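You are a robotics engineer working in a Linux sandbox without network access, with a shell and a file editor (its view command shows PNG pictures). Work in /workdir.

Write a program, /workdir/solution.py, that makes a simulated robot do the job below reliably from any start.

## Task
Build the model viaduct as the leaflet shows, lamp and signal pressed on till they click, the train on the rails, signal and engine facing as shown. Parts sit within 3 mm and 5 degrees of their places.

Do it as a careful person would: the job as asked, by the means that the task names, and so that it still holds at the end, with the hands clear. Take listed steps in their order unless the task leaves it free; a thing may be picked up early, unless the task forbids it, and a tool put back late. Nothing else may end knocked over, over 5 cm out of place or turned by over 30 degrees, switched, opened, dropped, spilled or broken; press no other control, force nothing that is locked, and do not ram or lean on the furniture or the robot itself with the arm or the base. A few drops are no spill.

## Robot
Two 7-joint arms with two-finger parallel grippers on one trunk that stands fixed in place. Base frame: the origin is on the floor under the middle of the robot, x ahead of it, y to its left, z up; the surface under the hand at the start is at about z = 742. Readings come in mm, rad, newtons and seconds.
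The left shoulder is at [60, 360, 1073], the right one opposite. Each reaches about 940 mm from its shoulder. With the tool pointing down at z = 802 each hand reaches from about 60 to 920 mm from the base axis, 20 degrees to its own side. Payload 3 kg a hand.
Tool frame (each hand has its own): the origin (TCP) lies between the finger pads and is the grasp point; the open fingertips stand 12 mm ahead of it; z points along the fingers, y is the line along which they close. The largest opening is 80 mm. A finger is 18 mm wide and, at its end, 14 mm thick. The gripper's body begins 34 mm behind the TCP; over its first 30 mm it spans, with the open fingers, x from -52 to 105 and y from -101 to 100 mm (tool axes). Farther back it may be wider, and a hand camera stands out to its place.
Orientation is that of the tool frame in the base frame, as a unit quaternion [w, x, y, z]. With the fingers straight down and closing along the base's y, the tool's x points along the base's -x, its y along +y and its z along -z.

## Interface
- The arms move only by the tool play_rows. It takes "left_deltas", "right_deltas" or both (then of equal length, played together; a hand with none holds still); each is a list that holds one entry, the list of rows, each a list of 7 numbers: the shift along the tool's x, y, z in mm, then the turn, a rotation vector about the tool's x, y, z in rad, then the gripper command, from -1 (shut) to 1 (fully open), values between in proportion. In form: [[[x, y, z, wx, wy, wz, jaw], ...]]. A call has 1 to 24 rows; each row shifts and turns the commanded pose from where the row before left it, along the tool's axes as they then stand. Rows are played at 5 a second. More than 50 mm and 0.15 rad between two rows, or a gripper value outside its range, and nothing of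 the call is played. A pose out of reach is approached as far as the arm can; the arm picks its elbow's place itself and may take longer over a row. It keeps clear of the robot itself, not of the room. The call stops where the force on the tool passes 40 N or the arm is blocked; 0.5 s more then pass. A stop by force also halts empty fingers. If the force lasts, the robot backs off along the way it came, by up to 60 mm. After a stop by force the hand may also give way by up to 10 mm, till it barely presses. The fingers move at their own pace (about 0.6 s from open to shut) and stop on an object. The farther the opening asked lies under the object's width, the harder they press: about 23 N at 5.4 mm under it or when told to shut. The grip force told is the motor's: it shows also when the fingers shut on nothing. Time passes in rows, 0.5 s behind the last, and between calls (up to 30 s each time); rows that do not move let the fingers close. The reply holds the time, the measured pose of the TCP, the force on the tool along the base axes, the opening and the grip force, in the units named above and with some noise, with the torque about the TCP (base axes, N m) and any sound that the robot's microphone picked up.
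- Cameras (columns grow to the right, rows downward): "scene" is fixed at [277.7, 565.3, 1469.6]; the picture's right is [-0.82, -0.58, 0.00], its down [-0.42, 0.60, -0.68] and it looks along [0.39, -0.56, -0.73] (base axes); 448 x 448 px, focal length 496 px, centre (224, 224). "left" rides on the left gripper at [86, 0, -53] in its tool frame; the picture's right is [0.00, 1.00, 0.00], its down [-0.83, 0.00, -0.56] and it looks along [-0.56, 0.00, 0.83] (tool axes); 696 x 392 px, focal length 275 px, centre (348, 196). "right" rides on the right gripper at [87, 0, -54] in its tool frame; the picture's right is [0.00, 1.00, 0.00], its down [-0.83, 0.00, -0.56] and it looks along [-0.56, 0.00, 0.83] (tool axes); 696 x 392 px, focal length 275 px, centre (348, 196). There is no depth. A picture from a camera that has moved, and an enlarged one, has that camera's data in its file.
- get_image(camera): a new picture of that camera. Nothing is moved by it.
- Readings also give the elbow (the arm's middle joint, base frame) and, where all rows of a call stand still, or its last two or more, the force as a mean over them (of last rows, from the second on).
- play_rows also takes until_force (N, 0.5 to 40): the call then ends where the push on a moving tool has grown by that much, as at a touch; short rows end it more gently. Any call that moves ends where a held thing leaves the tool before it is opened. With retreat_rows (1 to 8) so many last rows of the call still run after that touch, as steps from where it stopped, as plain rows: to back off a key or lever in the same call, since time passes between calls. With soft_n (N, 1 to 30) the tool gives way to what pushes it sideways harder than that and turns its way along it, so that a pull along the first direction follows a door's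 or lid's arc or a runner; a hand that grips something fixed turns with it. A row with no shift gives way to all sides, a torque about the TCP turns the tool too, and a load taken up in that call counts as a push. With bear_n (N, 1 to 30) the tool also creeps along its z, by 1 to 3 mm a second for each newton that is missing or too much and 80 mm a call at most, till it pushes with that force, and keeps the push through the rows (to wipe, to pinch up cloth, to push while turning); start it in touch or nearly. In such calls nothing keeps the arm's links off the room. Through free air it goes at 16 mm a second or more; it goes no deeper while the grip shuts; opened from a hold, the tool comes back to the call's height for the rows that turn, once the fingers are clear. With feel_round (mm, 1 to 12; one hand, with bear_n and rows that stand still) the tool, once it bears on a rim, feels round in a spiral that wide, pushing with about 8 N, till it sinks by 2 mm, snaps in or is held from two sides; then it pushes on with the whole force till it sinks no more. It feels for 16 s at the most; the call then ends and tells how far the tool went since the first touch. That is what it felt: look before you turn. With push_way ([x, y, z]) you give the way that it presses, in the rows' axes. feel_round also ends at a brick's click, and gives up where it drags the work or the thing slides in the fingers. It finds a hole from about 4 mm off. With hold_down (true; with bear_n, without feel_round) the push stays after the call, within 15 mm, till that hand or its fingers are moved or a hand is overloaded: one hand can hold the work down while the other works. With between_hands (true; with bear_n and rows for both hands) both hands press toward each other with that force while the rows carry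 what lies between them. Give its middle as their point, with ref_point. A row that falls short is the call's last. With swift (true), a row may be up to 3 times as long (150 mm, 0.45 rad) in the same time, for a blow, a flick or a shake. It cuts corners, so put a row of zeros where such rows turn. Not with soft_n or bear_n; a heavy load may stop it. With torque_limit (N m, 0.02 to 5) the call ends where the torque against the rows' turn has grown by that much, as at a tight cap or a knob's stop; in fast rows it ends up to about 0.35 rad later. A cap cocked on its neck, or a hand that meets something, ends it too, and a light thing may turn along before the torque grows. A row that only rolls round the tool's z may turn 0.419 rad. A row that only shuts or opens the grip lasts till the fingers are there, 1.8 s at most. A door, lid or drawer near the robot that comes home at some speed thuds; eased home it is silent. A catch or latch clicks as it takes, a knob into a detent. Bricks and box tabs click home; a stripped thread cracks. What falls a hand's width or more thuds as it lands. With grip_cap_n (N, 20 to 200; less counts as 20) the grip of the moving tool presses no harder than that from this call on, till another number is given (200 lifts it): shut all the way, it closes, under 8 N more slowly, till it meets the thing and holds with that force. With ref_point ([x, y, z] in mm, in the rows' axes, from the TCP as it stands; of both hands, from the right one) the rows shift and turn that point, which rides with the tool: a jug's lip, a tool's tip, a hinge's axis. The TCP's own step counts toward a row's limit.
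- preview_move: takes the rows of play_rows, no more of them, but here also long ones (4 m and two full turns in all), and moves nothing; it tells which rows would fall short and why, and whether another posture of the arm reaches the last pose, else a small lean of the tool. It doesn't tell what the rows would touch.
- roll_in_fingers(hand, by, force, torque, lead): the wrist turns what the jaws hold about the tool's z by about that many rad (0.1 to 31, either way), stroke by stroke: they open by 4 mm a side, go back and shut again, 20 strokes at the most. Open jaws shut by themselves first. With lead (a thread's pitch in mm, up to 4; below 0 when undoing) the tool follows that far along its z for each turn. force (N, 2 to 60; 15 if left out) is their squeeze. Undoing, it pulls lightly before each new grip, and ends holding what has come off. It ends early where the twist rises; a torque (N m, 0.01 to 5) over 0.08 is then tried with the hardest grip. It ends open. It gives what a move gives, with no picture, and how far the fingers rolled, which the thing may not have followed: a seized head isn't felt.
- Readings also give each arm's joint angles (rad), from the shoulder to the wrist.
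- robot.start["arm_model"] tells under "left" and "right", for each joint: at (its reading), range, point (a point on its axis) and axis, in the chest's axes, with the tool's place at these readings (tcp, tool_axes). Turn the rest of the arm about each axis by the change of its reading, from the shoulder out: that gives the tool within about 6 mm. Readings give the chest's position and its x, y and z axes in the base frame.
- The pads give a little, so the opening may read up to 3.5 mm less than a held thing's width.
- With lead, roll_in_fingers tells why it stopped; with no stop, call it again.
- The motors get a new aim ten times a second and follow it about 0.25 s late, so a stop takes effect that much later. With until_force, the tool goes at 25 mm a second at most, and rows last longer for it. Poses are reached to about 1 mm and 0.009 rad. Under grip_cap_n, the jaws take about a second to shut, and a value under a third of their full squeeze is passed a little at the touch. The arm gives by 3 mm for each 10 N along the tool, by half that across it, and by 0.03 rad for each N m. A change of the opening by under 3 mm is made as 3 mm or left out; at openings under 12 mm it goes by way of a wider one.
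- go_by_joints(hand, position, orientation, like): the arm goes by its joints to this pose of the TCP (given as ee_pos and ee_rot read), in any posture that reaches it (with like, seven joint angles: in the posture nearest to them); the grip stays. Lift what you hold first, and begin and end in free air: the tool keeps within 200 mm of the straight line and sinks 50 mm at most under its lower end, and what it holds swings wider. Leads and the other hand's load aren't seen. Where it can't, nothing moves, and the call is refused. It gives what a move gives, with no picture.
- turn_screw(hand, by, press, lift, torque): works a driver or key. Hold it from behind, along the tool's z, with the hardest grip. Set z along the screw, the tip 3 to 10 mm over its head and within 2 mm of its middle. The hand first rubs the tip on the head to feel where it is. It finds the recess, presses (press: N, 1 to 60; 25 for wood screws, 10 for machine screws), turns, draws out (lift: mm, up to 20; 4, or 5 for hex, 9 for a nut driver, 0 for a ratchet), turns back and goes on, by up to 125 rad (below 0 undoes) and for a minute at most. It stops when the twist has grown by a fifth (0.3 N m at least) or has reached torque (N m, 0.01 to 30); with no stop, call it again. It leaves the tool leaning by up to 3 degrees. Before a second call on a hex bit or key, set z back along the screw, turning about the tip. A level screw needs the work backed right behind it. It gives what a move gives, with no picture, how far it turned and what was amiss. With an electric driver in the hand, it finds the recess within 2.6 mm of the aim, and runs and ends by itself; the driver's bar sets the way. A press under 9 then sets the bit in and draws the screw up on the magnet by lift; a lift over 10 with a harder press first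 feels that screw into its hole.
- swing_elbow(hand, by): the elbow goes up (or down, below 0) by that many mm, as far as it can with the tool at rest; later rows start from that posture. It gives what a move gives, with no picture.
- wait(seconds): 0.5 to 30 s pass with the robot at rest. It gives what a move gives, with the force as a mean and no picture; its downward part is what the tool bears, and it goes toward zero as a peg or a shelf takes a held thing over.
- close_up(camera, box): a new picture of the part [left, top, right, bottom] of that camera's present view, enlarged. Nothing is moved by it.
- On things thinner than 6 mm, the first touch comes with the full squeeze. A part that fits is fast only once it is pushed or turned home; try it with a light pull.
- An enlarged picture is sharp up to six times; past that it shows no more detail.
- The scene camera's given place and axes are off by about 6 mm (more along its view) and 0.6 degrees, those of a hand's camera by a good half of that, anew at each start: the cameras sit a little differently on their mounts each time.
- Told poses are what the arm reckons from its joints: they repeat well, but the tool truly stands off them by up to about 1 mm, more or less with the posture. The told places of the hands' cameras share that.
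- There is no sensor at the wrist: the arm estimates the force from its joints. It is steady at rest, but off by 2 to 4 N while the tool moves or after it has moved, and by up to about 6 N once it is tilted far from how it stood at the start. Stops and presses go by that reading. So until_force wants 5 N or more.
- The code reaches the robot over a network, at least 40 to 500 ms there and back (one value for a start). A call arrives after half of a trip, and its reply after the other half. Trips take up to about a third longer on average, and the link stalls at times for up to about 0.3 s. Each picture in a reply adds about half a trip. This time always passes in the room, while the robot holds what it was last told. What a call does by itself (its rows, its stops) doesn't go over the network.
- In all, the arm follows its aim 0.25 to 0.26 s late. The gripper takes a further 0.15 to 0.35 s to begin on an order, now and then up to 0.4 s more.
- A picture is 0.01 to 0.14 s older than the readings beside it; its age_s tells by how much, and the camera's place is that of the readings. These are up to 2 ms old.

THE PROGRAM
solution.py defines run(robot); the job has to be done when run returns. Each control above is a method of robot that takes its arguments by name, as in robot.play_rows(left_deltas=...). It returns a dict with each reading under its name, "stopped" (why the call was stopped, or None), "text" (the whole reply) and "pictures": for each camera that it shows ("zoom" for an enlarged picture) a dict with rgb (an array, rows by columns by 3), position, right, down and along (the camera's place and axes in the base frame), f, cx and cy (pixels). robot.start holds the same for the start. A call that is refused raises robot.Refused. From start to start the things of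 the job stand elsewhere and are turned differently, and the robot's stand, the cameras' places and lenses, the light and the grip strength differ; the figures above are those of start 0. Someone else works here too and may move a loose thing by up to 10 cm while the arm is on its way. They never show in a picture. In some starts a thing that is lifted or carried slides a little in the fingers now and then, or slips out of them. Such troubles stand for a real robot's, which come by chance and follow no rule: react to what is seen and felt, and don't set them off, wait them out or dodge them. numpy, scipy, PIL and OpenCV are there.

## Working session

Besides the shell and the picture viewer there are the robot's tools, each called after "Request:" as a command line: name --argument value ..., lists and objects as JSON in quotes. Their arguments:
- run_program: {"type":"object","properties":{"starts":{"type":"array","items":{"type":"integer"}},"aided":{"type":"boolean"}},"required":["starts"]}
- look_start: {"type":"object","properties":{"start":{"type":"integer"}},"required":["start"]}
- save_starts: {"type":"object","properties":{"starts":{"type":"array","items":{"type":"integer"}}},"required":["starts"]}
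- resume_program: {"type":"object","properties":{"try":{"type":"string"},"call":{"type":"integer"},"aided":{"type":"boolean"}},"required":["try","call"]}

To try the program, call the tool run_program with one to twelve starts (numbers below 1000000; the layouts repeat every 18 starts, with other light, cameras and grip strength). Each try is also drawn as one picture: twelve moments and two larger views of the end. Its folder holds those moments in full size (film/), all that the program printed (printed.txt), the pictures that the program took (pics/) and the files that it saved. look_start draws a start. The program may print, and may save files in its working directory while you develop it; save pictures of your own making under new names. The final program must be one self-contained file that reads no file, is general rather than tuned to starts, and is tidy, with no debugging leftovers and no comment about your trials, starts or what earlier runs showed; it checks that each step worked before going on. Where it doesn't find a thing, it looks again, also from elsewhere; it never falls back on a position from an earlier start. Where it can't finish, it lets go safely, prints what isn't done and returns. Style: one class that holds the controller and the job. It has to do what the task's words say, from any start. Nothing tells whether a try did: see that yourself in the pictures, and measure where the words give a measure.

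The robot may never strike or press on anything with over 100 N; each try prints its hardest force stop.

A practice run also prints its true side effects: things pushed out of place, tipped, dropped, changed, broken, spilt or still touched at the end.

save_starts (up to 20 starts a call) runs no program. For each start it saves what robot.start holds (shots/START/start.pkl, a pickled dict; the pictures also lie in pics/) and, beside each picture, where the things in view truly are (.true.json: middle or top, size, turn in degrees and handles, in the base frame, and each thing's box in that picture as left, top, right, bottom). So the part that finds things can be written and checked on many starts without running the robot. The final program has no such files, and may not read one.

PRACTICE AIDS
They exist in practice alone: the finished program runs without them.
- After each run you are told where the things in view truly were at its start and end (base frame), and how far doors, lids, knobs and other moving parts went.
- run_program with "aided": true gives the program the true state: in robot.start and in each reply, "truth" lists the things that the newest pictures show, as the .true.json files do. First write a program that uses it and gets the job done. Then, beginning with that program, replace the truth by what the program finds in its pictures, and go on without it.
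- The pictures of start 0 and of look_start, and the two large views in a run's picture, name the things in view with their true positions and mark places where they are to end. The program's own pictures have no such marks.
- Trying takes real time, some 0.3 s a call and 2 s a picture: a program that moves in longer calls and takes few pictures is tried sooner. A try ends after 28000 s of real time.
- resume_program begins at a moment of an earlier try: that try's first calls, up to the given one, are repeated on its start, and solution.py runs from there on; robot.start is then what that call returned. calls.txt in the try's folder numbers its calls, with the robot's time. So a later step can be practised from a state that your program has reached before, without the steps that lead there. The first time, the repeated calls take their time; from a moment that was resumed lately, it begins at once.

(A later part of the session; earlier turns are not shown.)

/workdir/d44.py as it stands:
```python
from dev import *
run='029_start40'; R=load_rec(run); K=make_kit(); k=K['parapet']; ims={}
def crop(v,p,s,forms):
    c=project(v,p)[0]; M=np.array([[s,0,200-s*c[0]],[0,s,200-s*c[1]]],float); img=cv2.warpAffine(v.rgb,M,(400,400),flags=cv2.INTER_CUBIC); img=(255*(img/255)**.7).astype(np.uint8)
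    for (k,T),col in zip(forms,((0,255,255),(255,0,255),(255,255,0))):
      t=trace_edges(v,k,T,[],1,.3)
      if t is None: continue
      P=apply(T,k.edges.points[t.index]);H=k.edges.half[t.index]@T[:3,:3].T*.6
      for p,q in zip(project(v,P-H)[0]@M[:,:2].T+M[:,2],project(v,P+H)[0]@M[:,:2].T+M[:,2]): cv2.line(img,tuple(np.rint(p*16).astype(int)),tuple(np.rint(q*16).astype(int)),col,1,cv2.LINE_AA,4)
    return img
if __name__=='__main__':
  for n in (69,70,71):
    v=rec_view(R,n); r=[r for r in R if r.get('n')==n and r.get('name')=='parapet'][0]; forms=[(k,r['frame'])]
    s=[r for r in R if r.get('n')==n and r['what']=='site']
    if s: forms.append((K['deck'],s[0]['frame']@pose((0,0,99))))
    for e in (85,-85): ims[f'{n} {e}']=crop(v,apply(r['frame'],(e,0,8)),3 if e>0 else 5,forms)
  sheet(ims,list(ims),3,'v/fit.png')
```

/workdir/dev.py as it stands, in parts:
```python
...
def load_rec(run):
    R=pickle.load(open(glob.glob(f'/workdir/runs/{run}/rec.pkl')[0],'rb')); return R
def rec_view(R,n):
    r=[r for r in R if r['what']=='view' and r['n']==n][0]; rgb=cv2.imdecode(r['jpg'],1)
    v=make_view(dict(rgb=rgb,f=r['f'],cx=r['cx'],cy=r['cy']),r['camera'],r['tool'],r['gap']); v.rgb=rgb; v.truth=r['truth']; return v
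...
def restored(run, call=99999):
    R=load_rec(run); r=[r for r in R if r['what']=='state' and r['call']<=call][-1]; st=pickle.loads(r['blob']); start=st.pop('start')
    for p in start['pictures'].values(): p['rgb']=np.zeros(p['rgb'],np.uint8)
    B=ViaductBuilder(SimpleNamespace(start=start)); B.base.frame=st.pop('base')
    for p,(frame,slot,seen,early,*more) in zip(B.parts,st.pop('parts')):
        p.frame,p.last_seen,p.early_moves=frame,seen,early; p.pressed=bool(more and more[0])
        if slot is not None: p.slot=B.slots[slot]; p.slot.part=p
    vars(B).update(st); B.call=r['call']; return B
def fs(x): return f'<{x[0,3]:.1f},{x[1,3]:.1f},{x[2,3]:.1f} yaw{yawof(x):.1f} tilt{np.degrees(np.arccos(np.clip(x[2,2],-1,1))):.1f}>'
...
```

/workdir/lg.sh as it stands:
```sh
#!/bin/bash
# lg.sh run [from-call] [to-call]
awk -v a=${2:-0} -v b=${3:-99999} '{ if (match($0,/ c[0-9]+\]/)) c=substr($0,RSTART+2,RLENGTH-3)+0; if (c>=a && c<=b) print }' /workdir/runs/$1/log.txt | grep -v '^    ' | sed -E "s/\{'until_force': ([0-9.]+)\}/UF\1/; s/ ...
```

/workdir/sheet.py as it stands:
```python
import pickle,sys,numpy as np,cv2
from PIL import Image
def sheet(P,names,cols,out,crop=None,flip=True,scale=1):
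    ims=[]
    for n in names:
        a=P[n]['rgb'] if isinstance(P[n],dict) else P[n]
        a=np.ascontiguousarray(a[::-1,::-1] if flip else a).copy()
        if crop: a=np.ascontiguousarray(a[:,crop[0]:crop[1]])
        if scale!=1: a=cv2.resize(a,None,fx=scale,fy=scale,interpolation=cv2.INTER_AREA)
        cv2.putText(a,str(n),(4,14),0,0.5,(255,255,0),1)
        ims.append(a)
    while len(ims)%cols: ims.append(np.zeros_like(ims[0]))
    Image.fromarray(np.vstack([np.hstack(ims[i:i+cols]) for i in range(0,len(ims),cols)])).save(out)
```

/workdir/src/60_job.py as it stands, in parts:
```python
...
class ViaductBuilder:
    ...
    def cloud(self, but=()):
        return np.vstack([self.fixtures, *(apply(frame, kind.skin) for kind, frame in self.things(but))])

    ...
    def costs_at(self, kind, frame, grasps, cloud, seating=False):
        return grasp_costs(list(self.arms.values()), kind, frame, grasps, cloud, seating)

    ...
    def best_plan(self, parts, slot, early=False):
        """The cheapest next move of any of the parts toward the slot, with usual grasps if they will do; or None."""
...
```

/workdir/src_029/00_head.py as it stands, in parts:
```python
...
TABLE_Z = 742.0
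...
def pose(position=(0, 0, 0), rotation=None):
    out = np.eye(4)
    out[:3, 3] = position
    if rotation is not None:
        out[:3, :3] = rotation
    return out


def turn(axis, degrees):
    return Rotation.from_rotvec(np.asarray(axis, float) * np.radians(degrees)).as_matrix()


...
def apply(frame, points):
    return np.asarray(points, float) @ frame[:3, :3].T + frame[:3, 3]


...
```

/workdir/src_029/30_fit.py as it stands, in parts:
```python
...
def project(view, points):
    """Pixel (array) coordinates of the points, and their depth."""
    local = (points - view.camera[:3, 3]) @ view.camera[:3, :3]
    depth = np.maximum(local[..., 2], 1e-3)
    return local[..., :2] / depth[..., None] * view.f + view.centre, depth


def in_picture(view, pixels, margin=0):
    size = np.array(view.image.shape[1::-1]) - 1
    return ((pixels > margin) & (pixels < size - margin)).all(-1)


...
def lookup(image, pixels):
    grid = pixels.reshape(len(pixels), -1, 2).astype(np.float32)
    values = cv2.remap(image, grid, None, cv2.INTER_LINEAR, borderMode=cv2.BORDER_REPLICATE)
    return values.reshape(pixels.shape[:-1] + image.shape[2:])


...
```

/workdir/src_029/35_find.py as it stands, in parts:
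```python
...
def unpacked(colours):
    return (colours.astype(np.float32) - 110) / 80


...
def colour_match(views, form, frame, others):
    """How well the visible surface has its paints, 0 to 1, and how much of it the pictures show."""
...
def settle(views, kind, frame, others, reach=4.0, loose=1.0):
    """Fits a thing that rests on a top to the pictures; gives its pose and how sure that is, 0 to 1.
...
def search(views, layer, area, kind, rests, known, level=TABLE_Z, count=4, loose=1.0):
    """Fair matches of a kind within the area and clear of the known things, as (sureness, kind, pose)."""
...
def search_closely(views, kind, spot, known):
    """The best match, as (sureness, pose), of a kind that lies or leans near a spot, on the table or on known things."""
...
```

View /workdir/v/fit.png

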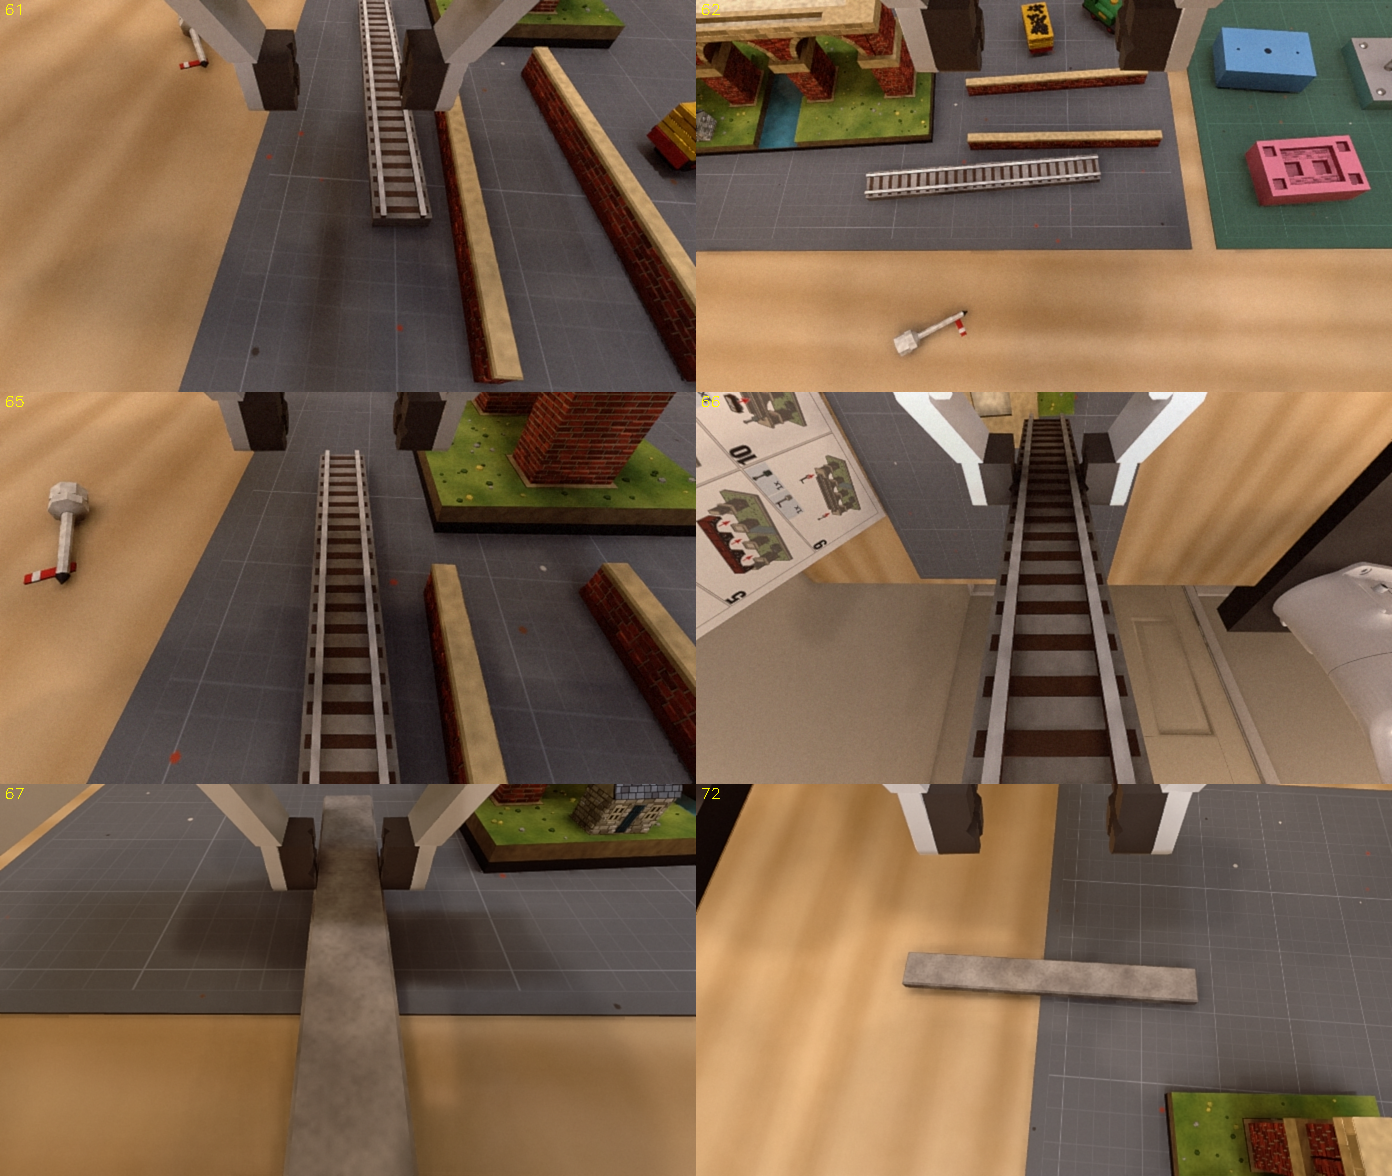

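```bash
cd /workdir && W=170 ./lg.sh 031_start46 0 420 | grep -v -E ' play |state|straighten|review|site|load|miss' | cut -c1-150| head -75; cat src/35_find.py | sed -n 140,366p | grep -n "^def "
```

```text
[c3] bench 0.68 <795.4,-59.6,740.7 yaw82.9 tilt0.2>
[c22] calibrate left 3 6 [ 0.7 -4.4 -6.2] 0.65 <786.9,-56.9,742.0 yaw83.2 tilt0.0>
[c43] calibrate right 3 6 [ 2.5 3.3 -2.5] 0.46 <786.9,-57.6,742.0 yaw83.1 tilt0.0>
[c43] found track 0.91 <616.8,-326.1,742.4 yaw92.9 tilt0.6>
[c43] found deck 0.86 <632.2,-49.8,742.0 yaw-85.1 tilt0.4>
[c43] found arch 0.74 <560.9,204.9,741.3 yaw-1.3 tilt1.7>
[c43] found arch 0.70 <705.4,138.4,742.2 yaw14.1 tilt0.2>
[c43] found arch 0.67 <740.8,281.8,742.1 yaw159.1 tilt0.2>
[c43] found parapet 0.90 <672.9,-384.7,742.4 yaw92.7 tilt0.6>
[c43] found parapet 0.86 <700.6,-329.8,741.7 yaw90.1 tilt1.1>
[c43] found lamp 0.79 <796.1,-283.3,750.1 yaw-90.4 tilt93.8>
[c43] found abutment 0.79 <788.3,138.7,742.5 yaw112.0 tilt0.7>
[c43] found hut 0.72 <659.0,230.8,742.3 yaw93.8 tilt0.9>
[c43] found pier 0.72 <753.2,207.8,742.4 yaw157.5 tilt0.1>
[c43] found pier 0.71 <842.0,252.3,742.3 yaw13.8 tilt0.2>
[c43] found signal 0.67 <745.7,-399.3,750.7 yaw-135.3 tilt95.9>
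[c43] found engine 0.67 <829.6,-343.4,742.6 yaw115.2 tilt0.3>
[c43] found wagon 0.65 <760.1,-323.4,743.3 yaw122.7 tilt0.2>
[c50] closely abutment [913.4 296. 788.6] 1 [0.0, 0.19] <910.4,293.4,741.1 yaw27.0 tilt0.3>
[c87] closely abutment [913.4 295.9 789.1] 1 [0.0, 0.25] <904.7,292.5,741.5 yaw26.8 tilt1.4>
[c87] world [ 569. -445. 899. 315.] ['abutment']
[c121] closely abutment [913.5 296.2 788.8] 1 [0.0, 0.21] <962.8,306.0,836.1 yaw-90.0 tilt179.9>
[c121] MISHAP the abutment is nowhere to be seen
[c126] closely abutment [960.8 308.2 789. ] 1 [0.0, 0.19] <991.0,309.1,835.2 yaw-89.7 tilt178.2>
[c162] closely abutment [913.5 296.1 789. ] 1 [0.0, 0.17] <979.7,304.3,836.2 yaw-90.1 tilt179.2>
[c162] MISHAP the abutment is nowhere to be seen
[c203] closely abutment [913.3 296.2 789.1] 1 [0.0, 0.16] <947.2,304.2,835.7 yaw179.5 tilt179.0>
[c203] MISHAP the abutment is nowhere to be seen
[c208] closely abutment [993.1 353.7 789. ] 0 [0.0, 0.0] None
[c242] closely abutment [940.6 314. 805. ] 1 [0.0, 0.31] <904.0,293.6,741.7 yaw26.5 tilt2.4>
[c242] PLAN abutment left cost 13.12 w 35.90 lean 15 15 from <788.3,138.4,742.6 yaw111.2 tilt0.2> to <480.0,0.0,740.0 yaw0.0 tilt0.0>
[c245] loose v91 abutment 0.91 <788.8,138.1,742.3 yaw111.5 tilt0.3> d [ 0.7 -0.1 -0.4] [-0.3 0.2 0.3]
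[c256] PLAN abutment right cost 0.44 w 13 lean 0 0 from <480.0,0.5,740.0 yaw0.1 tilt0.3> to slot
[c261] loose v93 abutment 0.91 <481.5,1.1,740.0 yaw0.0 tilt0.2> d [ 1.3 0.5 -0. ] [ 0.1 -0.3 -0.1]
[c273] landed -0.08
[c276] built v96 abutment 0.87 <774.5,-163.7,752.3 yaw-97.0 tilt0.4> d [-0.2 0.3 0.1] [-0.2 -0.5 -0.1]
[c276] PLAN abutment left cost 7.96 w 13 lean 43 45 from <904.0,293.6,741.7 yaw26.5 tilt2.4> to slot
[c280] loose v97 abutment 0.20 <902.5,293.3,741.5 yaw30.4 tilt2.4> d [-0.4 0.1 -0.2] [-0.6 1.1 3.9]
[c280] MISHAP the abutment is not where it was
[c313] built v109 abutment 0.74 <773.1,-163.4,751.6 yaw-97.4 tilt0.5> d [-1.1 0. 0.3] [-0.2 -0. -0.6]
[c313] MISHAP the abutment is nowhere to be seen
[c350] built v123 abutment 0.76 <773.4,-163.3,752.1 yaw-97.4 tilt0.4> d [-0.6 -0.1 -0. ] [ 0.1 0.1 -0.6]
[c356] closely abutment [943. 311.4 789. ] 1 [0.0, 0.36] <902.6,292.3,742.7 yaw26.9 tilt2.2>
[c356] PLAN abutment left cost 9.31 w 13 lean 43 45 from <902.6,292.3,742.7 yaw26.9 tilt2.2> to slot
[c359] loose v126 abutment 0.22 <901.4,290.6,741.9 yaw27.5 tilt2.3> d [-0.7 -0.8 -0.8] [-1.1 0.6 0.6]
[c359] MISHAP the abutment is not where it was
[c394] built v129 abutment 0.78 <774.7,-163.2,752.5 yaw-97.2 tilt0.6> d [-0. 0. 0.5] [ 0.1 -0.6 -0.4]
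[c397] closely abutment [939.3 314.1 805. ] 1 [0.0, 0.4] <904.2,293.0,740.6 yaw26.7 tilt1.9>
[c397] PLAN abutment left cost 10.24 w 13 lean 43 45 from <904.2,293.0,740.6 yaw26.7 tilt1.9> to slot
[c401] loose v142 abutment 0.41 <903.0,292.8,741.6 yaw26.8 tilt2.0> d [-0.7 -0.1 1. ] [-0.2 0.7 0.1]
[c406] MISHAP the abutment slipped out of the fingers
[c414] found abutment 0.75 <948.4,284.4,756.4 yaw-132.4 tilt88.4>
[c414] PLAN deck right cost 9.26 w 58.20 lean 0 0 from <632.2,-49.4,742.8 yaw-85.0 tilt0.2> to <454.0,-120.0,740.0 yaw0.0 tilt0.0>
[c418] loose v145 deck 0.32 <636.0,-35.6,742.6 yaw-85.1 tilt0.4> d [ 3.7 13.8 -0.2] [ 0.1 -0.5 -0. ]
[c418] MISHAP the deck is not where it was
37:def overlaps(kind, frame, bodies, depth=2.5):
49:def colour_match(views, form, frame, others):
74:def level_moves(form, reach):
78:def settle(views, kind, frame, others, reach=4.0, loose=1.0):
97:def settle_lengthwise(views, kind, frame, others, loose=1.0):
106:def best_views(views, point, count=3):
115:def right_way_round(views, kind, frame):
130:def find_mat(layer, area):
139:def find_leaflets(layer, area, mat):
150:def find_strangers(views, known, mat):
159:def search(views, layer, area, kind, rests, known, level=TABLE_Z, count=4, loose=1.0):
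177:def search_closely(views, kind, spot, known):
196:def sight_base(view, kind, frame, reaches):
208:def calibrate(views, kind, frame, reaches):
```

View /workdir/runs/031_start46/film.png

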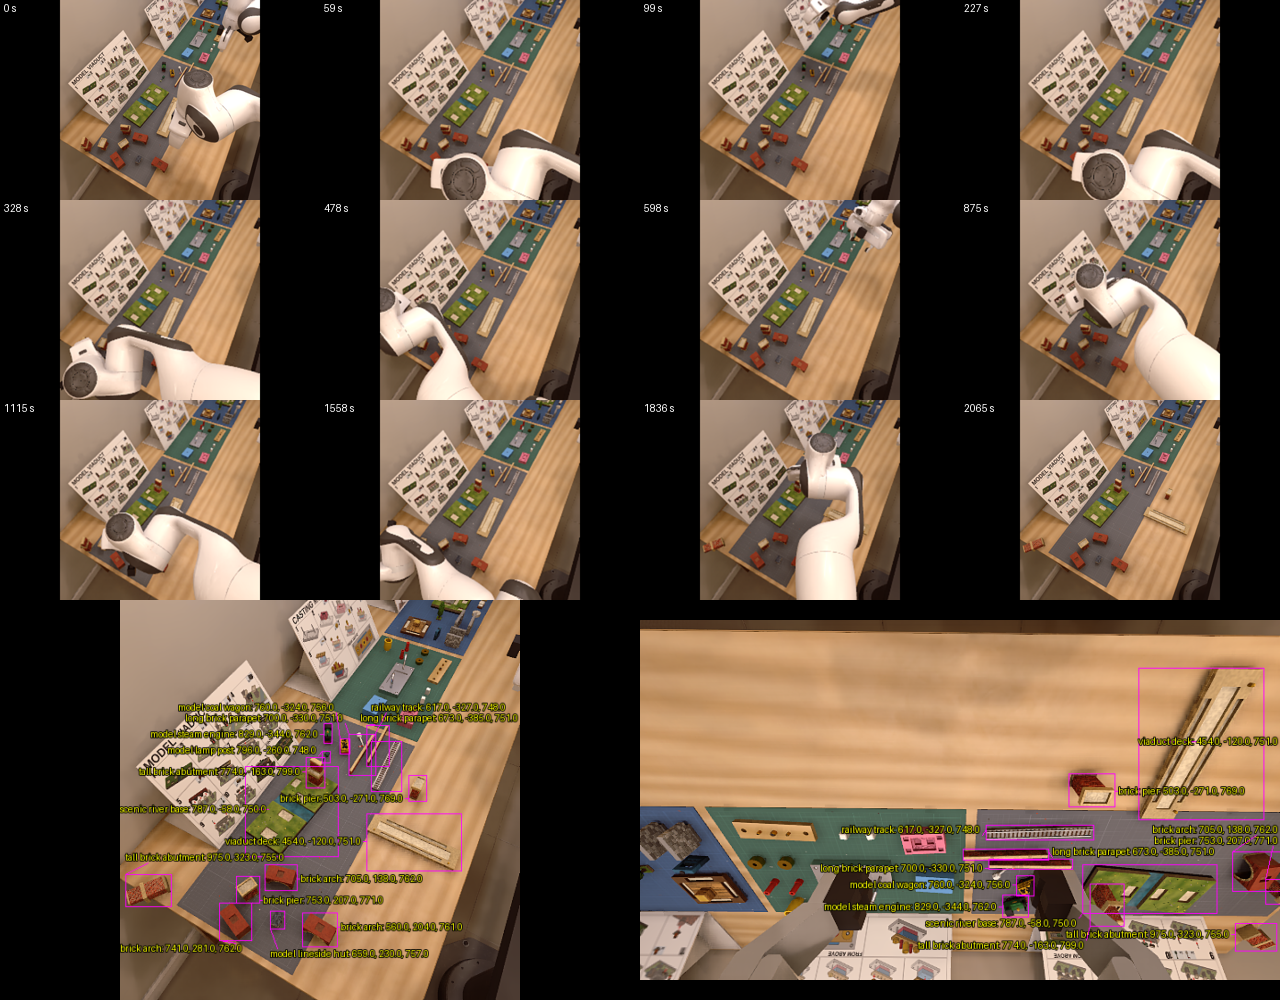

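```bash
cd /workdir && sed -n 140,366p src/35_find.py | sed -n '1,73p;115,195p'
```

```text
    """
    spots, paints, lines, normals = look_from_above(kind, rest)
    reach = np.linalg.norm(np.vstack([spots, lines])[:, :2], axis=1).max()
    pad = int(reach / CELL) + 2
    maps = {}

    def padded(z, paint):
        key = (4 * round((level + z) / 4), paint)
        if key not in maps:
            colours, edges, seen = layer(key[0])
            image = edges if paint is None else np.where(seen > 0, likeness(colours, paint), 0.5)[..., None]
            maps[key] = np.pad(image.transpose(2, 0, 1), ((0, 0), (pad, pad), (pad, pad))).astype(np.float32)
        return maps[key]

    rows, columns = layer(4 * round(level / 4))[2].shape
    reversible = any(angle_between(pose(rotation=turn(Z, 180)) @ rest, rest @ twin) < 20 for twin in kind.symmetry)
    sectors, span = (1, 180) if reversible else (3, 360)
    best, best_yaw = np.zeros((2, sectors, rows, columns), np.float32)
    for yaw in np.arange(0, span - 0.1, 90 / int(np.clip(0.55 * reach, 9, 90))):
        rotation, sector = turn(Z, yaw)[:2, :2] / CELL, int(sectors * yaw / span)
        colour, edge = np.zeros((2, rows, columns), np.float32)
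        for (i, j), z, paint in zip(np.rint(spots[:, :2] @ rotation.T).astype(int) + pad, spots[:, 2], paints):
            colour += padded(z, paint)[0, i:i + rows, j:j + columns]
        for (i, j), z, angle in zip(np.rint(lines[:, :2] @ rotation.T).astype(int) + pad, lines[:, 2], 2 * (normals + np.radians(yaw))):
            cosine, sine = padded(z, None)[:, i:i + rows, j:j + columns]
            edge += cv2.addWeighted(cosine, np.cos(angle), sine, np.sin(angle), 0)
        score = edge * colour ** 2
        best_yaw[sector, score > best[sector]] = yaw
        np.maximum(best[sector], score, out=best[sector])
    peaks = np.argwhere((best == ndimage.maximum_filter(best, (1, 9, 9))) & (best > 0))
    peaks = peaks[np.argsort(-best[tuple(peaks.T)])][:10 * count * sectors]
    matches = ((best[s, i, j] / len(lines) / len(spots) ** 2,
                pose((area[0] + CELL * i, area[1] + CELL * j, level), turn(Z, best_yaw[s, i, j])) @ rest) for s, i, j in peaks)
    return list(islice((match for match in matches if not overlaps(kind, match[1], taken, depth)), count * sectors))


def overlaps(kind, frame, bodies, depth=2.5):
    """Whether the shape reaches into any of the (shape, pose) pairs."""
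    points = apply(frame, kind.faces.points[::max(1, len(kind.faces.points) // 150)])
    middle = apply(frame, kind.centre)
    for form, place in bodies:
        if np.linalg.norm(apply(place, form.centre) - middle) < form.radius + kind.radius:
            local = apply(inverse(place), points)
            if (clearance(form.planes, local).min(1) < 0).mean() > 0.04 * depth or clearance(form.planes, local).min() < -depth:
                return True
    return False


def colour_match(views, form, frame, others):
    """How well the visible surface has its paints, 0 to 1, and how much of it the pictures show."""
    pick = slice(None, None, max(1, len(form.faces.points) // 900))
    points, paints = apply(frame, form.faces.points[pick]), form.faces.paints[pick]
    normals = form.faces.normals[pick] @ frame[:3, :3].T
    suits, showing = {}, 0.0
    for view in views:
        pixels = project(view, points)[0]
        seen = (unit(view.camera[:3, 3] - points) * normals).sum(1) > 0.25
        seen[seen] = ~hidden(form.planes, form.faces.points[pick][seen], apply(inverse(frame), view.camera[:3, 3]))
        possible = seen.sum()
        seen &= in_picture(view, pixels, 2)
        seen[seen] = unblocked(view, points[seen], others)
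        showing = max(showing, seen.sum() / max(possible, 1))
        for paint in set(paints[seen]):
            chosen = seen & (paints == paint)
            shade = 0.3 * (1 - normals[chosen, 2].clip(0))
            shadow = (1 - np.linalg.norm(points[chosen] - view.tool[:3, 3], axis=1) / 200).clip(0)
            suits.setdefault(paint, []).extend(likeness(unpacked(lookup(view.colours, pixels[chosen])), paint, shade, shadow))
    if not suits:
        return 0.0, 0.0
    means = [np.log(np.mean(values) + 0.03) for values in suits.values()]
    return np.exp(np.average(means, weights=[len(values) ** 0.5 for values in suits.values()])), showing


def right_way_round(views, kind, frame):
    """Of a nearly symmetric part's two headings, the one in which its marks show."""
    if kind.name not in MARKS:
        return frame
    paint, marks = MARKS[kind.name]

    def marked(heading):
        total = 0.0
        for view in views:
            pixels = project(view, apply(heading, marks))[0]
            total += likeness(unpacked(lookup(view.colours, pixels)), paint) @ in_picture(view, pixels)
        return total
    return max((frame, frame @ pose(rotation=turn(Z, 180))), key=marked)


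def find_mat(layer, area):
    """The grey mat's near, right, far and left edge."""
    colours, _, seen = layer(TABLE_Z)
    grey = np.where(seen > 0, likeness(colours, 'mat') - likeness(colours, 'wood') - likeness(colours, 'baize') - 0.1, 0)
    cover = cv2.matchTemplate(grey.astype(np.float32), np.ones((MAT_SIZE / CELL).astype(int), np.float32), cv2.TM_CCORR)
    corner = area[:2] + CELL * (np.array(np.unravel_index(cover.argmax(), cover.shape)) - 0.5)
    return np.r_[corner, corner + MAT_SIZE]


def find_leaflets(layer, area, mat):
    """Points all over the leaflets, which stand behind the mats and lean back: the viaduct's and the neighbour's."""
    colours, _, seen = layer(TABLE_Z)
    (top, first), (bottom, last) = ((np.array([[mat[2] + 8, mat[1]], [mat[2] + 20, mat[3]]]) - area[:2]) / CELL).astype(int).clip(0)
    strip = np.s_[top:bottom, first:last]
    covered = np.where(seen[strip] > 0, 1 - likeness(colours[strip], 'wood') + likeness(colours[strip], 'paper'), 1).mean(0)
    right = area[1] + CELL * (first + np.convolve(covered, np.ones(int(LEAFLET_WIDTH / CELL)), 'valid').argmax())
    ys = np.r_[np.arange(right - 12, right + LEAFLET_WIDTH + 16, 8), np.arange(mat[1] - 420, mat[1] - 32, 8)]
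    return np.array([(mat[2] + 4 + 0.57 * height, y, TABLE_Z + height) for y in ys for height in range(0, 275, 10)])


def find_strangers(views, known, mat):
    """Points over whatever stands on the neighbour's green mat, to the right of the grey one."""
    area = (mat[0] + 8, mat[1] - 200, mat[2] - 8, mat[1] - 30)
    colours, _, seen = plan_layer([masked(view, known) for view in views], area, TABLE_Z)
    strange = ndimage.binary_opening((likeness(colours, 'baize') < 0.15) & (seen > 0), iterations=4)
    spots = area[:2] + 3 * CELL * np.argwhere(ndimage.binary_dilation(strange)[::3, ::3])
    return np.array([(x, y, TABLE_Z + height) for x, y in spots for height in (10, 25, 38)]).reshape(-1, 3)


def search(views, layer, area, kind, rests, known, level=TABLE_Z, count=4, loose=1.0):
    """Fair matches of a kind within the area and clear of the known things, as (sureness, kind, pose)."""
    guesses, wanted = [], (18 if kind.radius < 40 else 8) * count // (1 + len(rests) // 2)
    for rest in rests:
        for score, frame in likely_poses(layer, area, kind, rest, level, known, max(3, wanted), 1.5 + loose):
            near = best_views(views, apply(frame, kind.centre))
            colour, showing = colour_match(near, kind, frame, known)
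            guesses.append((colour * min(1.0, 0.4 + showing) * score ** 0.5, frame, near))
    found = []
    for _, guess, near in sorted(guesses, key=lambda item: -item[0])[:2 * count + len(rests) - 1]:
        frame, sureness = settle(near, kind, guess, known, loose=loose)
        if loose > 1:
            frame, sureness = settle(near, kind, frame, known, 3, loose)
        if not overlaps(kind, frame, known, 2.5 + loose / 4):
            found.append((sureness, kind, right_way_round(best_views(views, frame[:3, 3], 8), kind, frame)))
    return found


def search_closely(views, kind, spot, known):
    """The best match, as (sureness, pose), of a kind that lies or leans near a spot, on the table or on known things."""
    reach = kind.radius + 45
    area = (*(spot[:2] - reach), *(spot[:2] + reach))
    layer = cache(partial(plan_layer, views, area))
    skins = [apply(frame, form.skin) for form, frame in known]
    beneath = [skin[np.linalg.norm(skin[:, :2] - spot[:2], axis=1) < 25, 2] for skin in skins]
    tops = sorted({TABLE_Z + 8 * round((heights.max() - TABLE_Z) / 8) for heights in beneath if len(heights)})
    best = 0.0, None
    for level, rests in product([TABLE_Z, *tops[-3:]] if views else (), (kind.rests, kind.leanings)):
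        for sureness, _, frame in search(views, layer, area, kind, rests, known, level, 2, loose=5):
            flat = height_over_table(kind, frame) < 4 and max(frame[2, :3] @ (rest @ twin)[2, :3] for rest in kind.rests for twin in kind.symmetry) > 0.99
            propped = gap_between(kind, frame, np.vstack(skins), 6) < 5
            sureness -= 0 if flat else 0.05 if propped else 0.2
            if sureness > best[0]:
                best = sureness, frame
    return best
```

```bash
cd /workdir && export OMP_NUM_THREADS=1 OPENBLAS_NUM_THREADS=1 && cat > d49.py <<'E'
from d44 import *
run='031_start46'; R=load_rec(run); k=K['abutment']; ims={}
T=pose((913-1,294-.5,741),turn(Z,-153))
vs=[rec_view(R,r['n']) for r in R if r['what']=='view' and (r['n']<22 or r['n'] in (97,142))]
for v,n in zip(vs,list(range(22))+[97,142]):
    p=project(v,apply(T,k.centre))[0]
    if not in_picture(v,p,-30): continue
    out=[]
    for loose in (1,3):
        f,s=settle([v],k,T,[],loose=loose); out.append((fs(f),round(s,2),np.round(colour_match([v],k,f,[]),2)))
    print(n,p.round(),*out)
    ims[str(n)]=crop(v,apply(T,k.centre),200/(v.f*60/project(v,apply(T,k.centre))[1]),[(k,f)])
sheet(ims,list(ims),3,'v/fit.png')
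E
python d49.py
```

```text
0 [517. 338.] ('<913.6,296.6,741.0 yaw-156.1 tilt0.3>', 0.27, array([0.68, 0.05])) ('<913.6,297.4,741.2 yaw-155.9 tilt1.6>', 0.29, array([0.68, 0.05]))
3 [648. 408.] ('<907.1,293.7,740.9 yaw-155.8 tilt0.2>', 0.29, array([0.33, 0.39])) ('<907.2,293.8,740.8 yaw-156.0 tilt0.7>', 0.29, array([0.32, 0.39]))
7 [335. 118.] ('<911.9,295.0,741.0 yaw-152.9 tilt0.7>', 0.34, array([0.41, 1.  ])) ('<911.2,296.1,740.3 yaw-153.4 tilt2.0>', 0.36, array([0.38, 1.  ]))
8 [136. 116.] ('<911.4,296.9,741.0 yaw-153.6 tilt2.0>', 0.46, array([0.73, 1.  ])) ('<911.3,297.1,740.6 yaw-153.8 tilt2.1>', 0.44, array([0.73, 1.  ]))
19 [351. 206.] ('<910.8,295.8,741.0 yaw-153.0 tilt1.8>', 0.42, array([0.37, 1.  ])) ('<910.6,296.2,741.2 yaw-153.1 tilt2.2>', 0.44, array([0.36, 1.  ]))
97 [384. 167.] ('<909.5,293.9,740.9 yaw-153.2 tilt3.2>', 0.66, array([0.67, 0.93])) ('<908.6,294.9,740.9 yaw-153.1 tilt3.7>', 0.8, array([0.67, 0.93]))
142 [307. 169.] ('<912.1,296.1,741.0 yaw-152.8 tilt1.2>', 0.53, array([0.67, 0.99])) ('<912.7,296.9,741.1 yaw-153.4 tilt1.8>', 0.54, array([0.66, 0.96]))
```

View /workdir/v/fit.png

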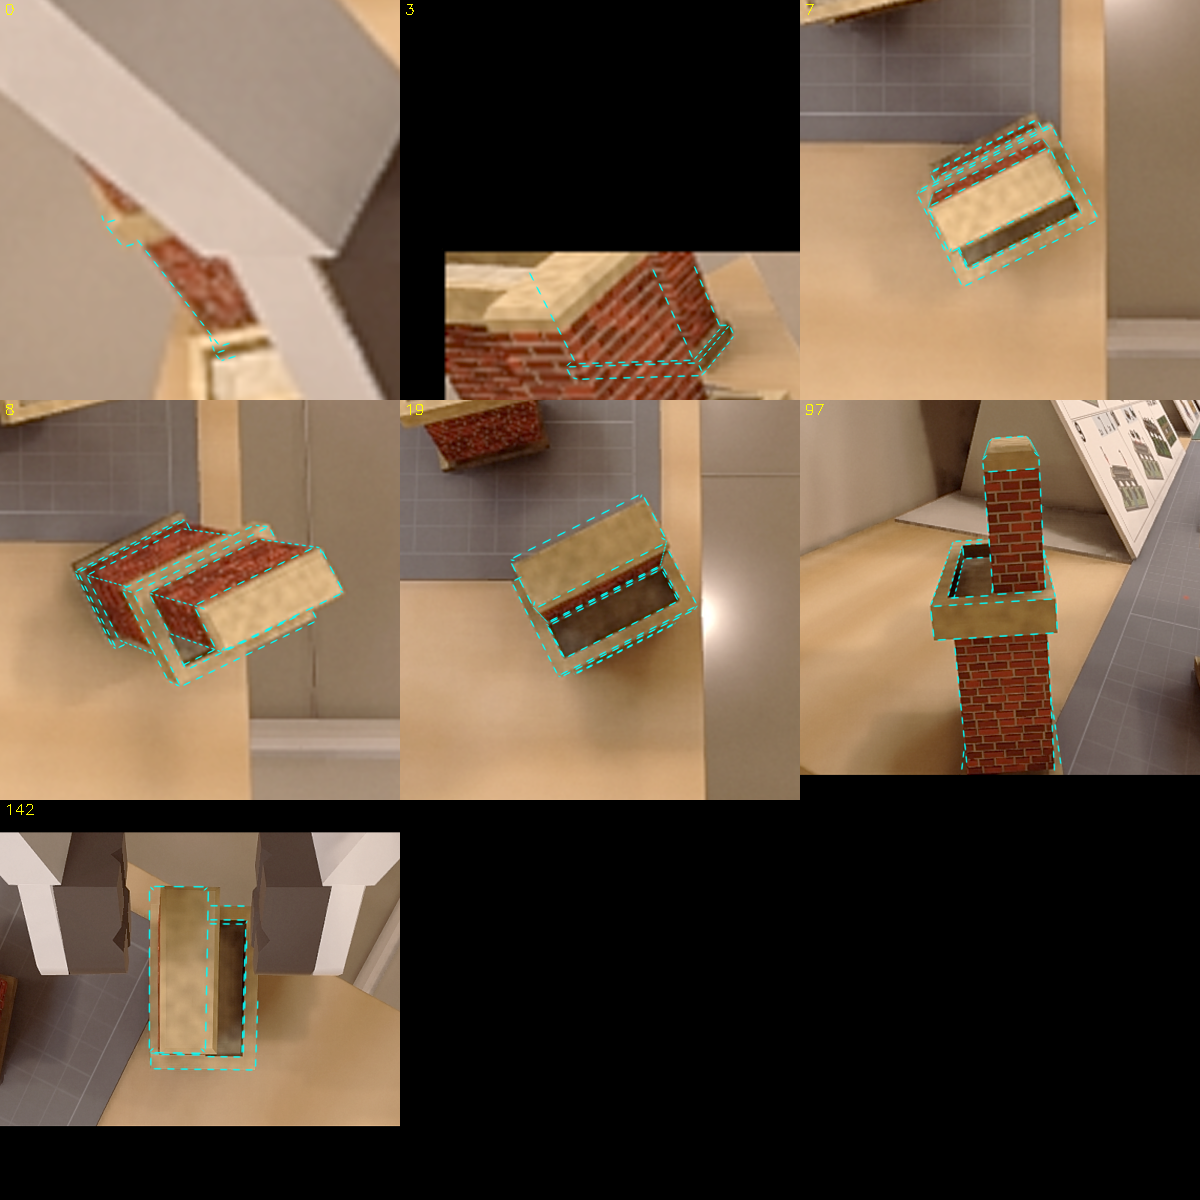

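```bash
cd /workdir && export OMP_NUM_THREADS=1 OPENBLAS_NUM_THREADS=1 && W=170 ./lg.sh 031_start46 401 407 | cut -c1-150; W=170 ./lg.sh 031_start46 420 | grep -v -E ' play |state|straighten|review|site|load|miss|built' | cut -c1-150| head -30; cat > d49.py <<'E'
from d44 import *
run='031_start46'; R=load_rec(run); k=K['abutment']; ims={}
T=pose((913-1,294-.5,741),turn(Z,-153))
for n in (7,8,19):
    v=rec_view(R,n); f,s=settle([v],k,T,[],loose=3)
    for nm,P in (('pit',[(-7,y,54) for y in (-12,0,12)]),('top',[(5,y,94) for y in (-12,0,12)])):
        print(n,nm,unpacked(lookup(v.colours,project(v,apply(f,P))[0])).round(2).tolist())
for n in (19,97,142):
  v=rec_view(R,n); spot=np.array([913.4,296,788.6]); reach=k.radius+45; area=(*(spot[:2]-reach),*(spot[:2]+reach)); layer=cache(partial(plan_layer,[v],area))
  t=time.time(); print(n,[(round(s,2),fs(f)) for s,_,f in search([v],layer,area,k,k.rests[:1],[],TABLE_Z,2,loose=5)])
  s,f=search_closely([v],k,spot,[(K['base'],pose((786,-57,742)))]); print('   ',s,fs(f),time.time()-t)
E
python d49.py
```

```text
[c401] loose v142 abutment 0.41 <903.0,292.8,741.6 yaw26.8 tilt2.0> d [-0.7 -0.1 1. ] [-0.2 0.7 0.1]
[c402] play l 4 UF10 t=1558 [907.7 298.1 858.4] err [ 0.7 -0.1 -0.2] 0.39 F [2.0, 1.2, 0.8] gap 21.60 el 1106 
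[c403] play l 10 UF7 t=1560 [907. 298. 823.3] err [ 0.2 -0.1 -0.3] 0.39 F [0.4, 1.7, 0.2] gap 21.60 el 1079 
[c404] play l 1 t=1562 [906.9 297.8 823.2] err [ 0.1 -0.3 -0.4] 0.39 F [-0.4, 2.0, -0.2] gap 13.20 el 1079 
[c405] play l 5 t=1563 [906.8 298.6 848.3] err [-0. 0.6 -0.1] 0.39 F [0.9, 2.2, -0.6] gap 13.20 el 1101 
[c406] play l 24 t=1566 [898.2 238.4 901.4] err [ 0.9 -0.1 0.5] 0.51 F [0.9, 1.2, 1.5] gap 0.00 el 1154 STOP5: the held thing left the tool; the comma
[c406] MISHAP the abutment slipped out of the fingers
[c407] play l 1 t=1566 [898. 238. 901.4] err [ 0.3 -0.5 0.3] 0.51 F [0.3, 1.9, 1.8] gap 10.00 el 1154 
[c426] found deck 0.86 <630.7,49.8,742.7 yaw-85.6 tilt0.1>
[c426] PLAN deck right cost 9.26 w 58.20 lean 0 0 from <630.7,49.8,742.7 yaw-85.6 tilt0.1> to <454.0,-120.0,740.0 yaw0.0 tilt0.0>
[c429] loose v149 deck 0.87 <630.8,50.2,742.4 yaw-85.6 tilt0.2> d [ 0.1 0.3 -0.3] [ 0. 0.1 -0. ]
[c439] PLAN deck left cost 9.26 w 58.20 lean 0 0 from <454.1,-119.3,740.0 yaw-0.4 tilt0.1> to <454.0,-120.0,740.0 yaw0.0 tilt0.0>
[c446] loose v151 deck 0.82 <455.0,-117.8,740.3 yaw-0.3 tilt0.1> d [0.9 1.4 0.3] [0.1 0. 0.1]
[c456] PLAN deck left cost 9.26 w 58.20 lean 0 0 from <454.4,-120.7,740.0 yaw0.1 tilt0.2> to <454.0,-120.0,740.0 yaw0.0 tilt0.0>
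[c459] loose v153 deck 0.80 <454.0,-120.6,740.5 yaw0.1 tilt0.3> d [-0.4 0.1 0.5] [0. 0.3 0. ]
[c469] PLAN pier left cost 10.36 w 44 lean 0 0 from <841.7,252.5,742.7 yaw14.0 tilt0.3> to <504.0,-270.0,740.0 yaw0.0 tilt0.0>
[c473] loose v155 pier 0.90 <842.8,252.9,742.4 yaw13.9 tilt0.4> d [ 0.7 0.2 -0.3] [ 0.2 -0.6 -0.2]
[c484] MISHAP there is no way to take the abutment to its place
[c512] closely abutment [974.1 323.8 756.8] 0 [0.0, 0.0] None
[c512] MISHAP the abutment is nowhere to be seen
[c532] closely abutment [ 915.8 -290.2 789. ] 0 [0.0, 0.0] None
[c532] MISHAP the abutment is nowhere to be seen
[c535] rss 380 cpu 1044.62
7 pit [[-0.15000000596046448, 0.20000000298023224, 0.4399999976158142], [-0.28999999165534973, 0.20999999344348907, 0.46000000834465027], [-0.07999999821186066, 0.1599999964237213, 0.4000000059604645]]
7 top [[0.49000000953674316, 0.11999999731779099, 0.3400000035762787], [0.5, 0.11999999731779099, 0.3400000035762787], [0.5099999904632568, 0.11999999731779099, 0.3400000035762787]]
8 pit [[0.4099999964237213, 0.14000000059604645, 0.3400000035762787], [0.41999998688697815, 0.11999999731779099, 0.3400000035762787], [-0.41999998688697815, 0.3799999952316284, 0.25]]
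8 top [[0.46000000834465027, 0.11999999731779099, 0.3199999928474426], [0.41999998688697815, 0.11999999731779099, 0.3199999928474426], [0.4099999964237213, 0.11999999731779099, 0.3400000035762787]]
19 pit [[-0.550000011920929, 0.2199999988079071, 0.3199999928474426], [-0.7099999785423279, 0.25999999046325684, 0.3199999928474426], [-0.5099999904632568, 0.18000000715255737, 0.25]]
19 top [[0.05999999865889549, 0.18000000715255737, 0.49000000953674316], [0.03999999910593033, 0.18000000715255737, 0.47999998927116394], [0.019999999552965164, 0.1599999964237213, 0.4399999976158142]]
19 [(0.05, '<961.8,352.2,742.4 yaw0.9 tilt6.7>'), (0.02, '<996.5,301.3,742.5 yaw-179.8 tilt1.2>'), (0.2, '<910.3,293.4,740.9 yaw27.0 tilt0.3>'), (0.05, '<935.9,271.0,743.3 yaw120.5 tilt1.2>')]
    0.28291568170292275 <852.2,256.8,826.7 yaw-166.0 tilt157.0> 5.854365348815918
97 [(0.8, '<908.6,294.9,741.0 yaw-153.1 tilt3.8>'), (0.24, '<901.2,290.6,741.3 yaw28.0 tilt2.4>'), (0.21, '<914.5,268.2,741.6 yaw30.6 tilt0.7>'), (0.18, '<902.3,307.8,741.6 yaw31.5 tilt1.2>')]
    0.7980151317880656 <908.6,294.9,741.0 yaw-153.1 tilt3.8> 5.7162957191467285
142 [(0.54, '<912.7,297.2,741.0 yaw-153.6 tilt2.0>'), (0.32, '<914.4,293.4,741.2 yaw-153.3 tilt1.7>'), (0.07, '<906.0,284.4,743.3 yaw26.8 tilt2.0>'), (0.06, '<928.3,282.9,742.1 yaw92.9 tilt3.5>')]
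    0.5441542465320659 <912.7,297.2,741.0 yaw-153.6 tilt2.0> 5.51981258392334
```

```bash
cd /workdir && export OMP_NUM_THREADS=1 OPENBLAS_NUM_THREADS=1 && sed -n 1,336p src/50_grasp.py | grep -n "^def " ; for f in varied hands_apart meeting_pose stages_at posture_costs; do awk "/^def $f\\(/{p=1;print;next} /^def |^# ---/{p=0} p" src/50_grasp.py; done
```

```text
22:def make_grasp(frame, width, cost, from_top=False):
31:def grasp_from(axis, angle, middle, width, depth, ahead=0, cost=0.0):
40:def grasps_of(kind, frame):
54:def grasps_of_lying_post(up):
70:def pinches_of(kind):
92:def ways_to_lie(kind):
98:def best_for_each_move(kind, grasps, costs):
106:def way_off(tool):
111:def crowding(tool, opening, cloud):
124:def share_hidden(tree, lens, points):
130:def tools_for(frame, grasps):
134:def posture_costs(kind, frame, grasps):
146:def reach_costs(arm, tools):
154:def grasp_costs(arms, kind, frame, grasps, cloud, seating=False):
176:def seating_cost(kind, grasp):
184:def stages_at(spot, kind, frame, cloud):
195:def part_way(start, end, share, spin=0):
201:def turn_on_way(start, end, spin):
207:def line(start, end, step=40.0, spin=0):
214:def followable(arm, poses):
220:def keeps_clear(carried, tools, cloud, margin, height=0):
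226:def at_height(frame, z):
230:def way_over(arm, start, end, carried, cloud, floor, step):
244:def relief_of(cloud):
251:def touching_heights(relief, skin, spots):
260:def best_bends(arm, start, end, spin, skin, relief, mat):
286:def low_way(arm, start, end, skin, cloud, mat, room):
301:def hands_apart(a, b, margin):
307:def varied(grasps, costs):
317:def meeting_pose(arms, kind, grasps, cloud):
333:def looking_at(point, heading, slant, distance, mount):
def varied(grasps, costs):
    """The cheapest grasp, as (cost, grasp), of each place along the part, lean along it, and side of the camera."""
    best = {}
    for i in np.argsort(-costs):
        frame = grasps[i].frame
        if np.isfinite(costs[i]):
            best[round(frame[0, 3] / 10), round(4 * frame[0, 2]), frame[0, 0] > 0] = costs[i], grasps[i]
    return list(best.values())


def hands_apart(a, b, margin):
    """Whether the hands keep a margin from each other in two grasps of one part, and on their ways to and from them."""
    return all(gap_between(form, near.frame @ pose(-back * Z), apply(far.frame, hand_skin(far.opening)), margin) >= margin
               for back in (0, 30) for near, far in ((a, b), (b, a)) for form in (HAND_BODY, fingers(near.opening)))


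def meeting_pose(arms, kind, grasps, cloud):
    """A pose of a part before the robot in which the left and the right hand can hold it with the given grasps."""
    wrists = [-grasp.frame[:3, 2] for grasp in grasps]
    half = np.degrees(np.arccos(np.clip(wrists[0] @ wrists[1], -1, 1))) / 2
    if not 3 < half < 87:
        return None
    rotation = Rotation.align_vectors([turn(X, -half) @ Z, turn(X, half) @ Z], wrists)[0].as_matrix()
    middle = (grasps[0].frame[:3, 3] + grasps[1].frame[:3, 3]) / 2
    frames = np.array([pose((x, 0, TABLE_Z + height), turn(Y, -tilt) @ rotation) @ pose(-middle)
                       for height in range(60, 300, 40) for x in (460, 520, 580) for tilt in (0, 25, 50)])
    costs = frames[:, 2, 3] / 40 + sum(reach_costs(arm, frames @ grasp.frame @ pose(-back * Z))
                                       for arm, grasp in zip(arms, grasps) for back in (0, 60))
    carried = [(kind, pose()), *((form, grasp.frame) for grasp in grasps for form in (HAND_BODY, fingers(grasp.opening)))]
    return next((frames[i] for i in np.argsort(costs) if np.isfinite(costs[i]) and keeps_clear(carried, [frames[i]], cloud, 20)), None)


def stages_at(spot, kind, frame, cloud):
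    """The poses in which a part, which now has the given pose, could be left at a spot."""
    if kind.name in POSTS:
        middle = apply(frame, kind.centre)
        rests = [kind.rests[0], shifted(frame, -np.r_[middle[:2], TABLE_Z + height_over_table(kind, frame)])][:1 + (frame[2, 2] < 0.7)]
    else:
        rests = ways_to_lie(kind)
    stages = [pose(spot, turn(Z, heading)) @ rest for rest in rests for heading in range(0, 360, 30)]
    return [stage for stage in stages if gap_between(kind, stage, cloud, 20) >= 20 and apply(stage, kind.corners)[:, 0].min() > 330]


def posture_costs(kind, frame, grasps):
    """What it costs, per grasp, that the hand leans and comes near the table; infinite where that goes too far."""
    tools = tools_for(frame, grasps)
    lean = np.degrees(np.arccos((-tools[:, 2, 2]).clip(-1, 1)))
    sunk = min(0, height_over_table(kind, frame))
    headroom = height_over_table(HAND_BODY, tools) - sunk
    fair = (lean < 68) & (np.abs(tools[:, 2, 1]) < MOST_ROLL) & (headroom > 3.5)
    for i in np.flatnonzero(fair):
        fair[i] = height_over_table(fingers(grasps[i].opening), tools[i]) - sunk > 0.3
    return np.where(fair, (lean / 25) ** 2 + 4 * (1 - headroom / 15).clip(0) ** 2, np.inf)
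```

```bash
cd /workdir && export OMP_NUM_THREADS=1 OPENBLAS_NUM_THREADS=1 && cat > d50.py <<'E'
from dev import *
B=restored('031_start37',310); part=[p for p in B.parts if p.kind.name=='track'][0]; slot=B.slots[9]; kind=part.kind
def probe(T):
    part.frame=T; cloud=B.cloud([part]); grasps=kind.pinches(); own=np.array([g.cost for g in grasps])
    take=B.costs_at(kind,T,grasps,cloud)+own
    t=time.time(); p=B.best_plan([part],slot)
    print(fs(T),'takes',np.isfinite(take).sum(1),len(grasps),'plan',p and (round(p.cost,1),p.hand,p.meeting is not None,fs(p.end)),round(time.time()-t))
for yaw,tilt,z in ((-179.7,178,753.6),(-179.4,174.4,752.6),(-179.5,180,752.6),(90,180,752)):
    probe(pose((472,119.5,z),turn(Z,yaw)@turn(X,tilt)))
R=load_rec('031_start37'); K=B.kit
for ns,T in (((62,63,64),pose((529.8,-270.3,753.4),turn(Z,-85.2)@turn(X,180))),((65,),pose((530.9,-273.7,752.6),turn(Z,-85.1)@turn(X,180))),((71,72,73,74),pose((472,119.5,753),turn(Z,0.5)@turn(X,180))),((68,69,70),pose((472,119.5,753),turn(Z,0.5)@turn(X,180))),((78,79,80,81),pose((472,119.5,753),turn(Z,0.5)@turn(X,180)))):
    vs=[rec_view(R,n) for n in ns]
    a,sa=settle(vs,kind,T,[]); b,sb=settle(vs,kind,a@pose(kind.high[2]*Z,turn(X,180)),[]); print(ns,round(sa,2),fs(a),round(sb,2),fs(b))
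E
python d50.py
```

```text
<472.0,119.5,753.6 yaw-179.7 tilt178.0> takes [522 572] 10572 plan None 16
<472.0,119.5,752.6 yaw-179.4 tilt174.4> takes [463 477] 10572 plan None 12
<472.0,119.5,752.6 yaw-179.5 tilt180.0> takes [540 604] 10572 plan None 17
<472.0,119.5,752.0 yaw90.0 tilt180.0> takes [542 442] 10572 plan (11.8, 'left', True, '<477.0,120.0,742.0 yaw0.0 tilt0.0>') 17
(62, 63, 64) 0.81 <529.8,-270.3,753.4 yaw-85.2 tilt179.9> 0.83 <530.0,-270.3,742.8 yaw-85.2 tilt0.1>
(65,) 0.98 <530.8,-272.9,752.6 yaw-85.1 tilt179.9> 0.96 <530.9,-274.0,741.5 yaw-85.1 tilt0.1>
(71, 72, 73, 74) 0.68 <473.0,119.4,753.3 yaw0.6 tilt179.8> 0.14 <473.0,121.8,741.6 yaw0.5 tilt0.6>
(68, 69, 70) 0.54 <472.1,119.3,752.6 yaw0.5 tilt179.9> 0.15 <472.1,121.4,741.6 yaw0.7 tilt0.5>
(78, 79, 80, 81) 0.61 <472.2,119.4,753.4 yaw0.4 tilt179.5> 0.14 <472.4,121.9,741.7 yaw0.4 tilt0.6>
```

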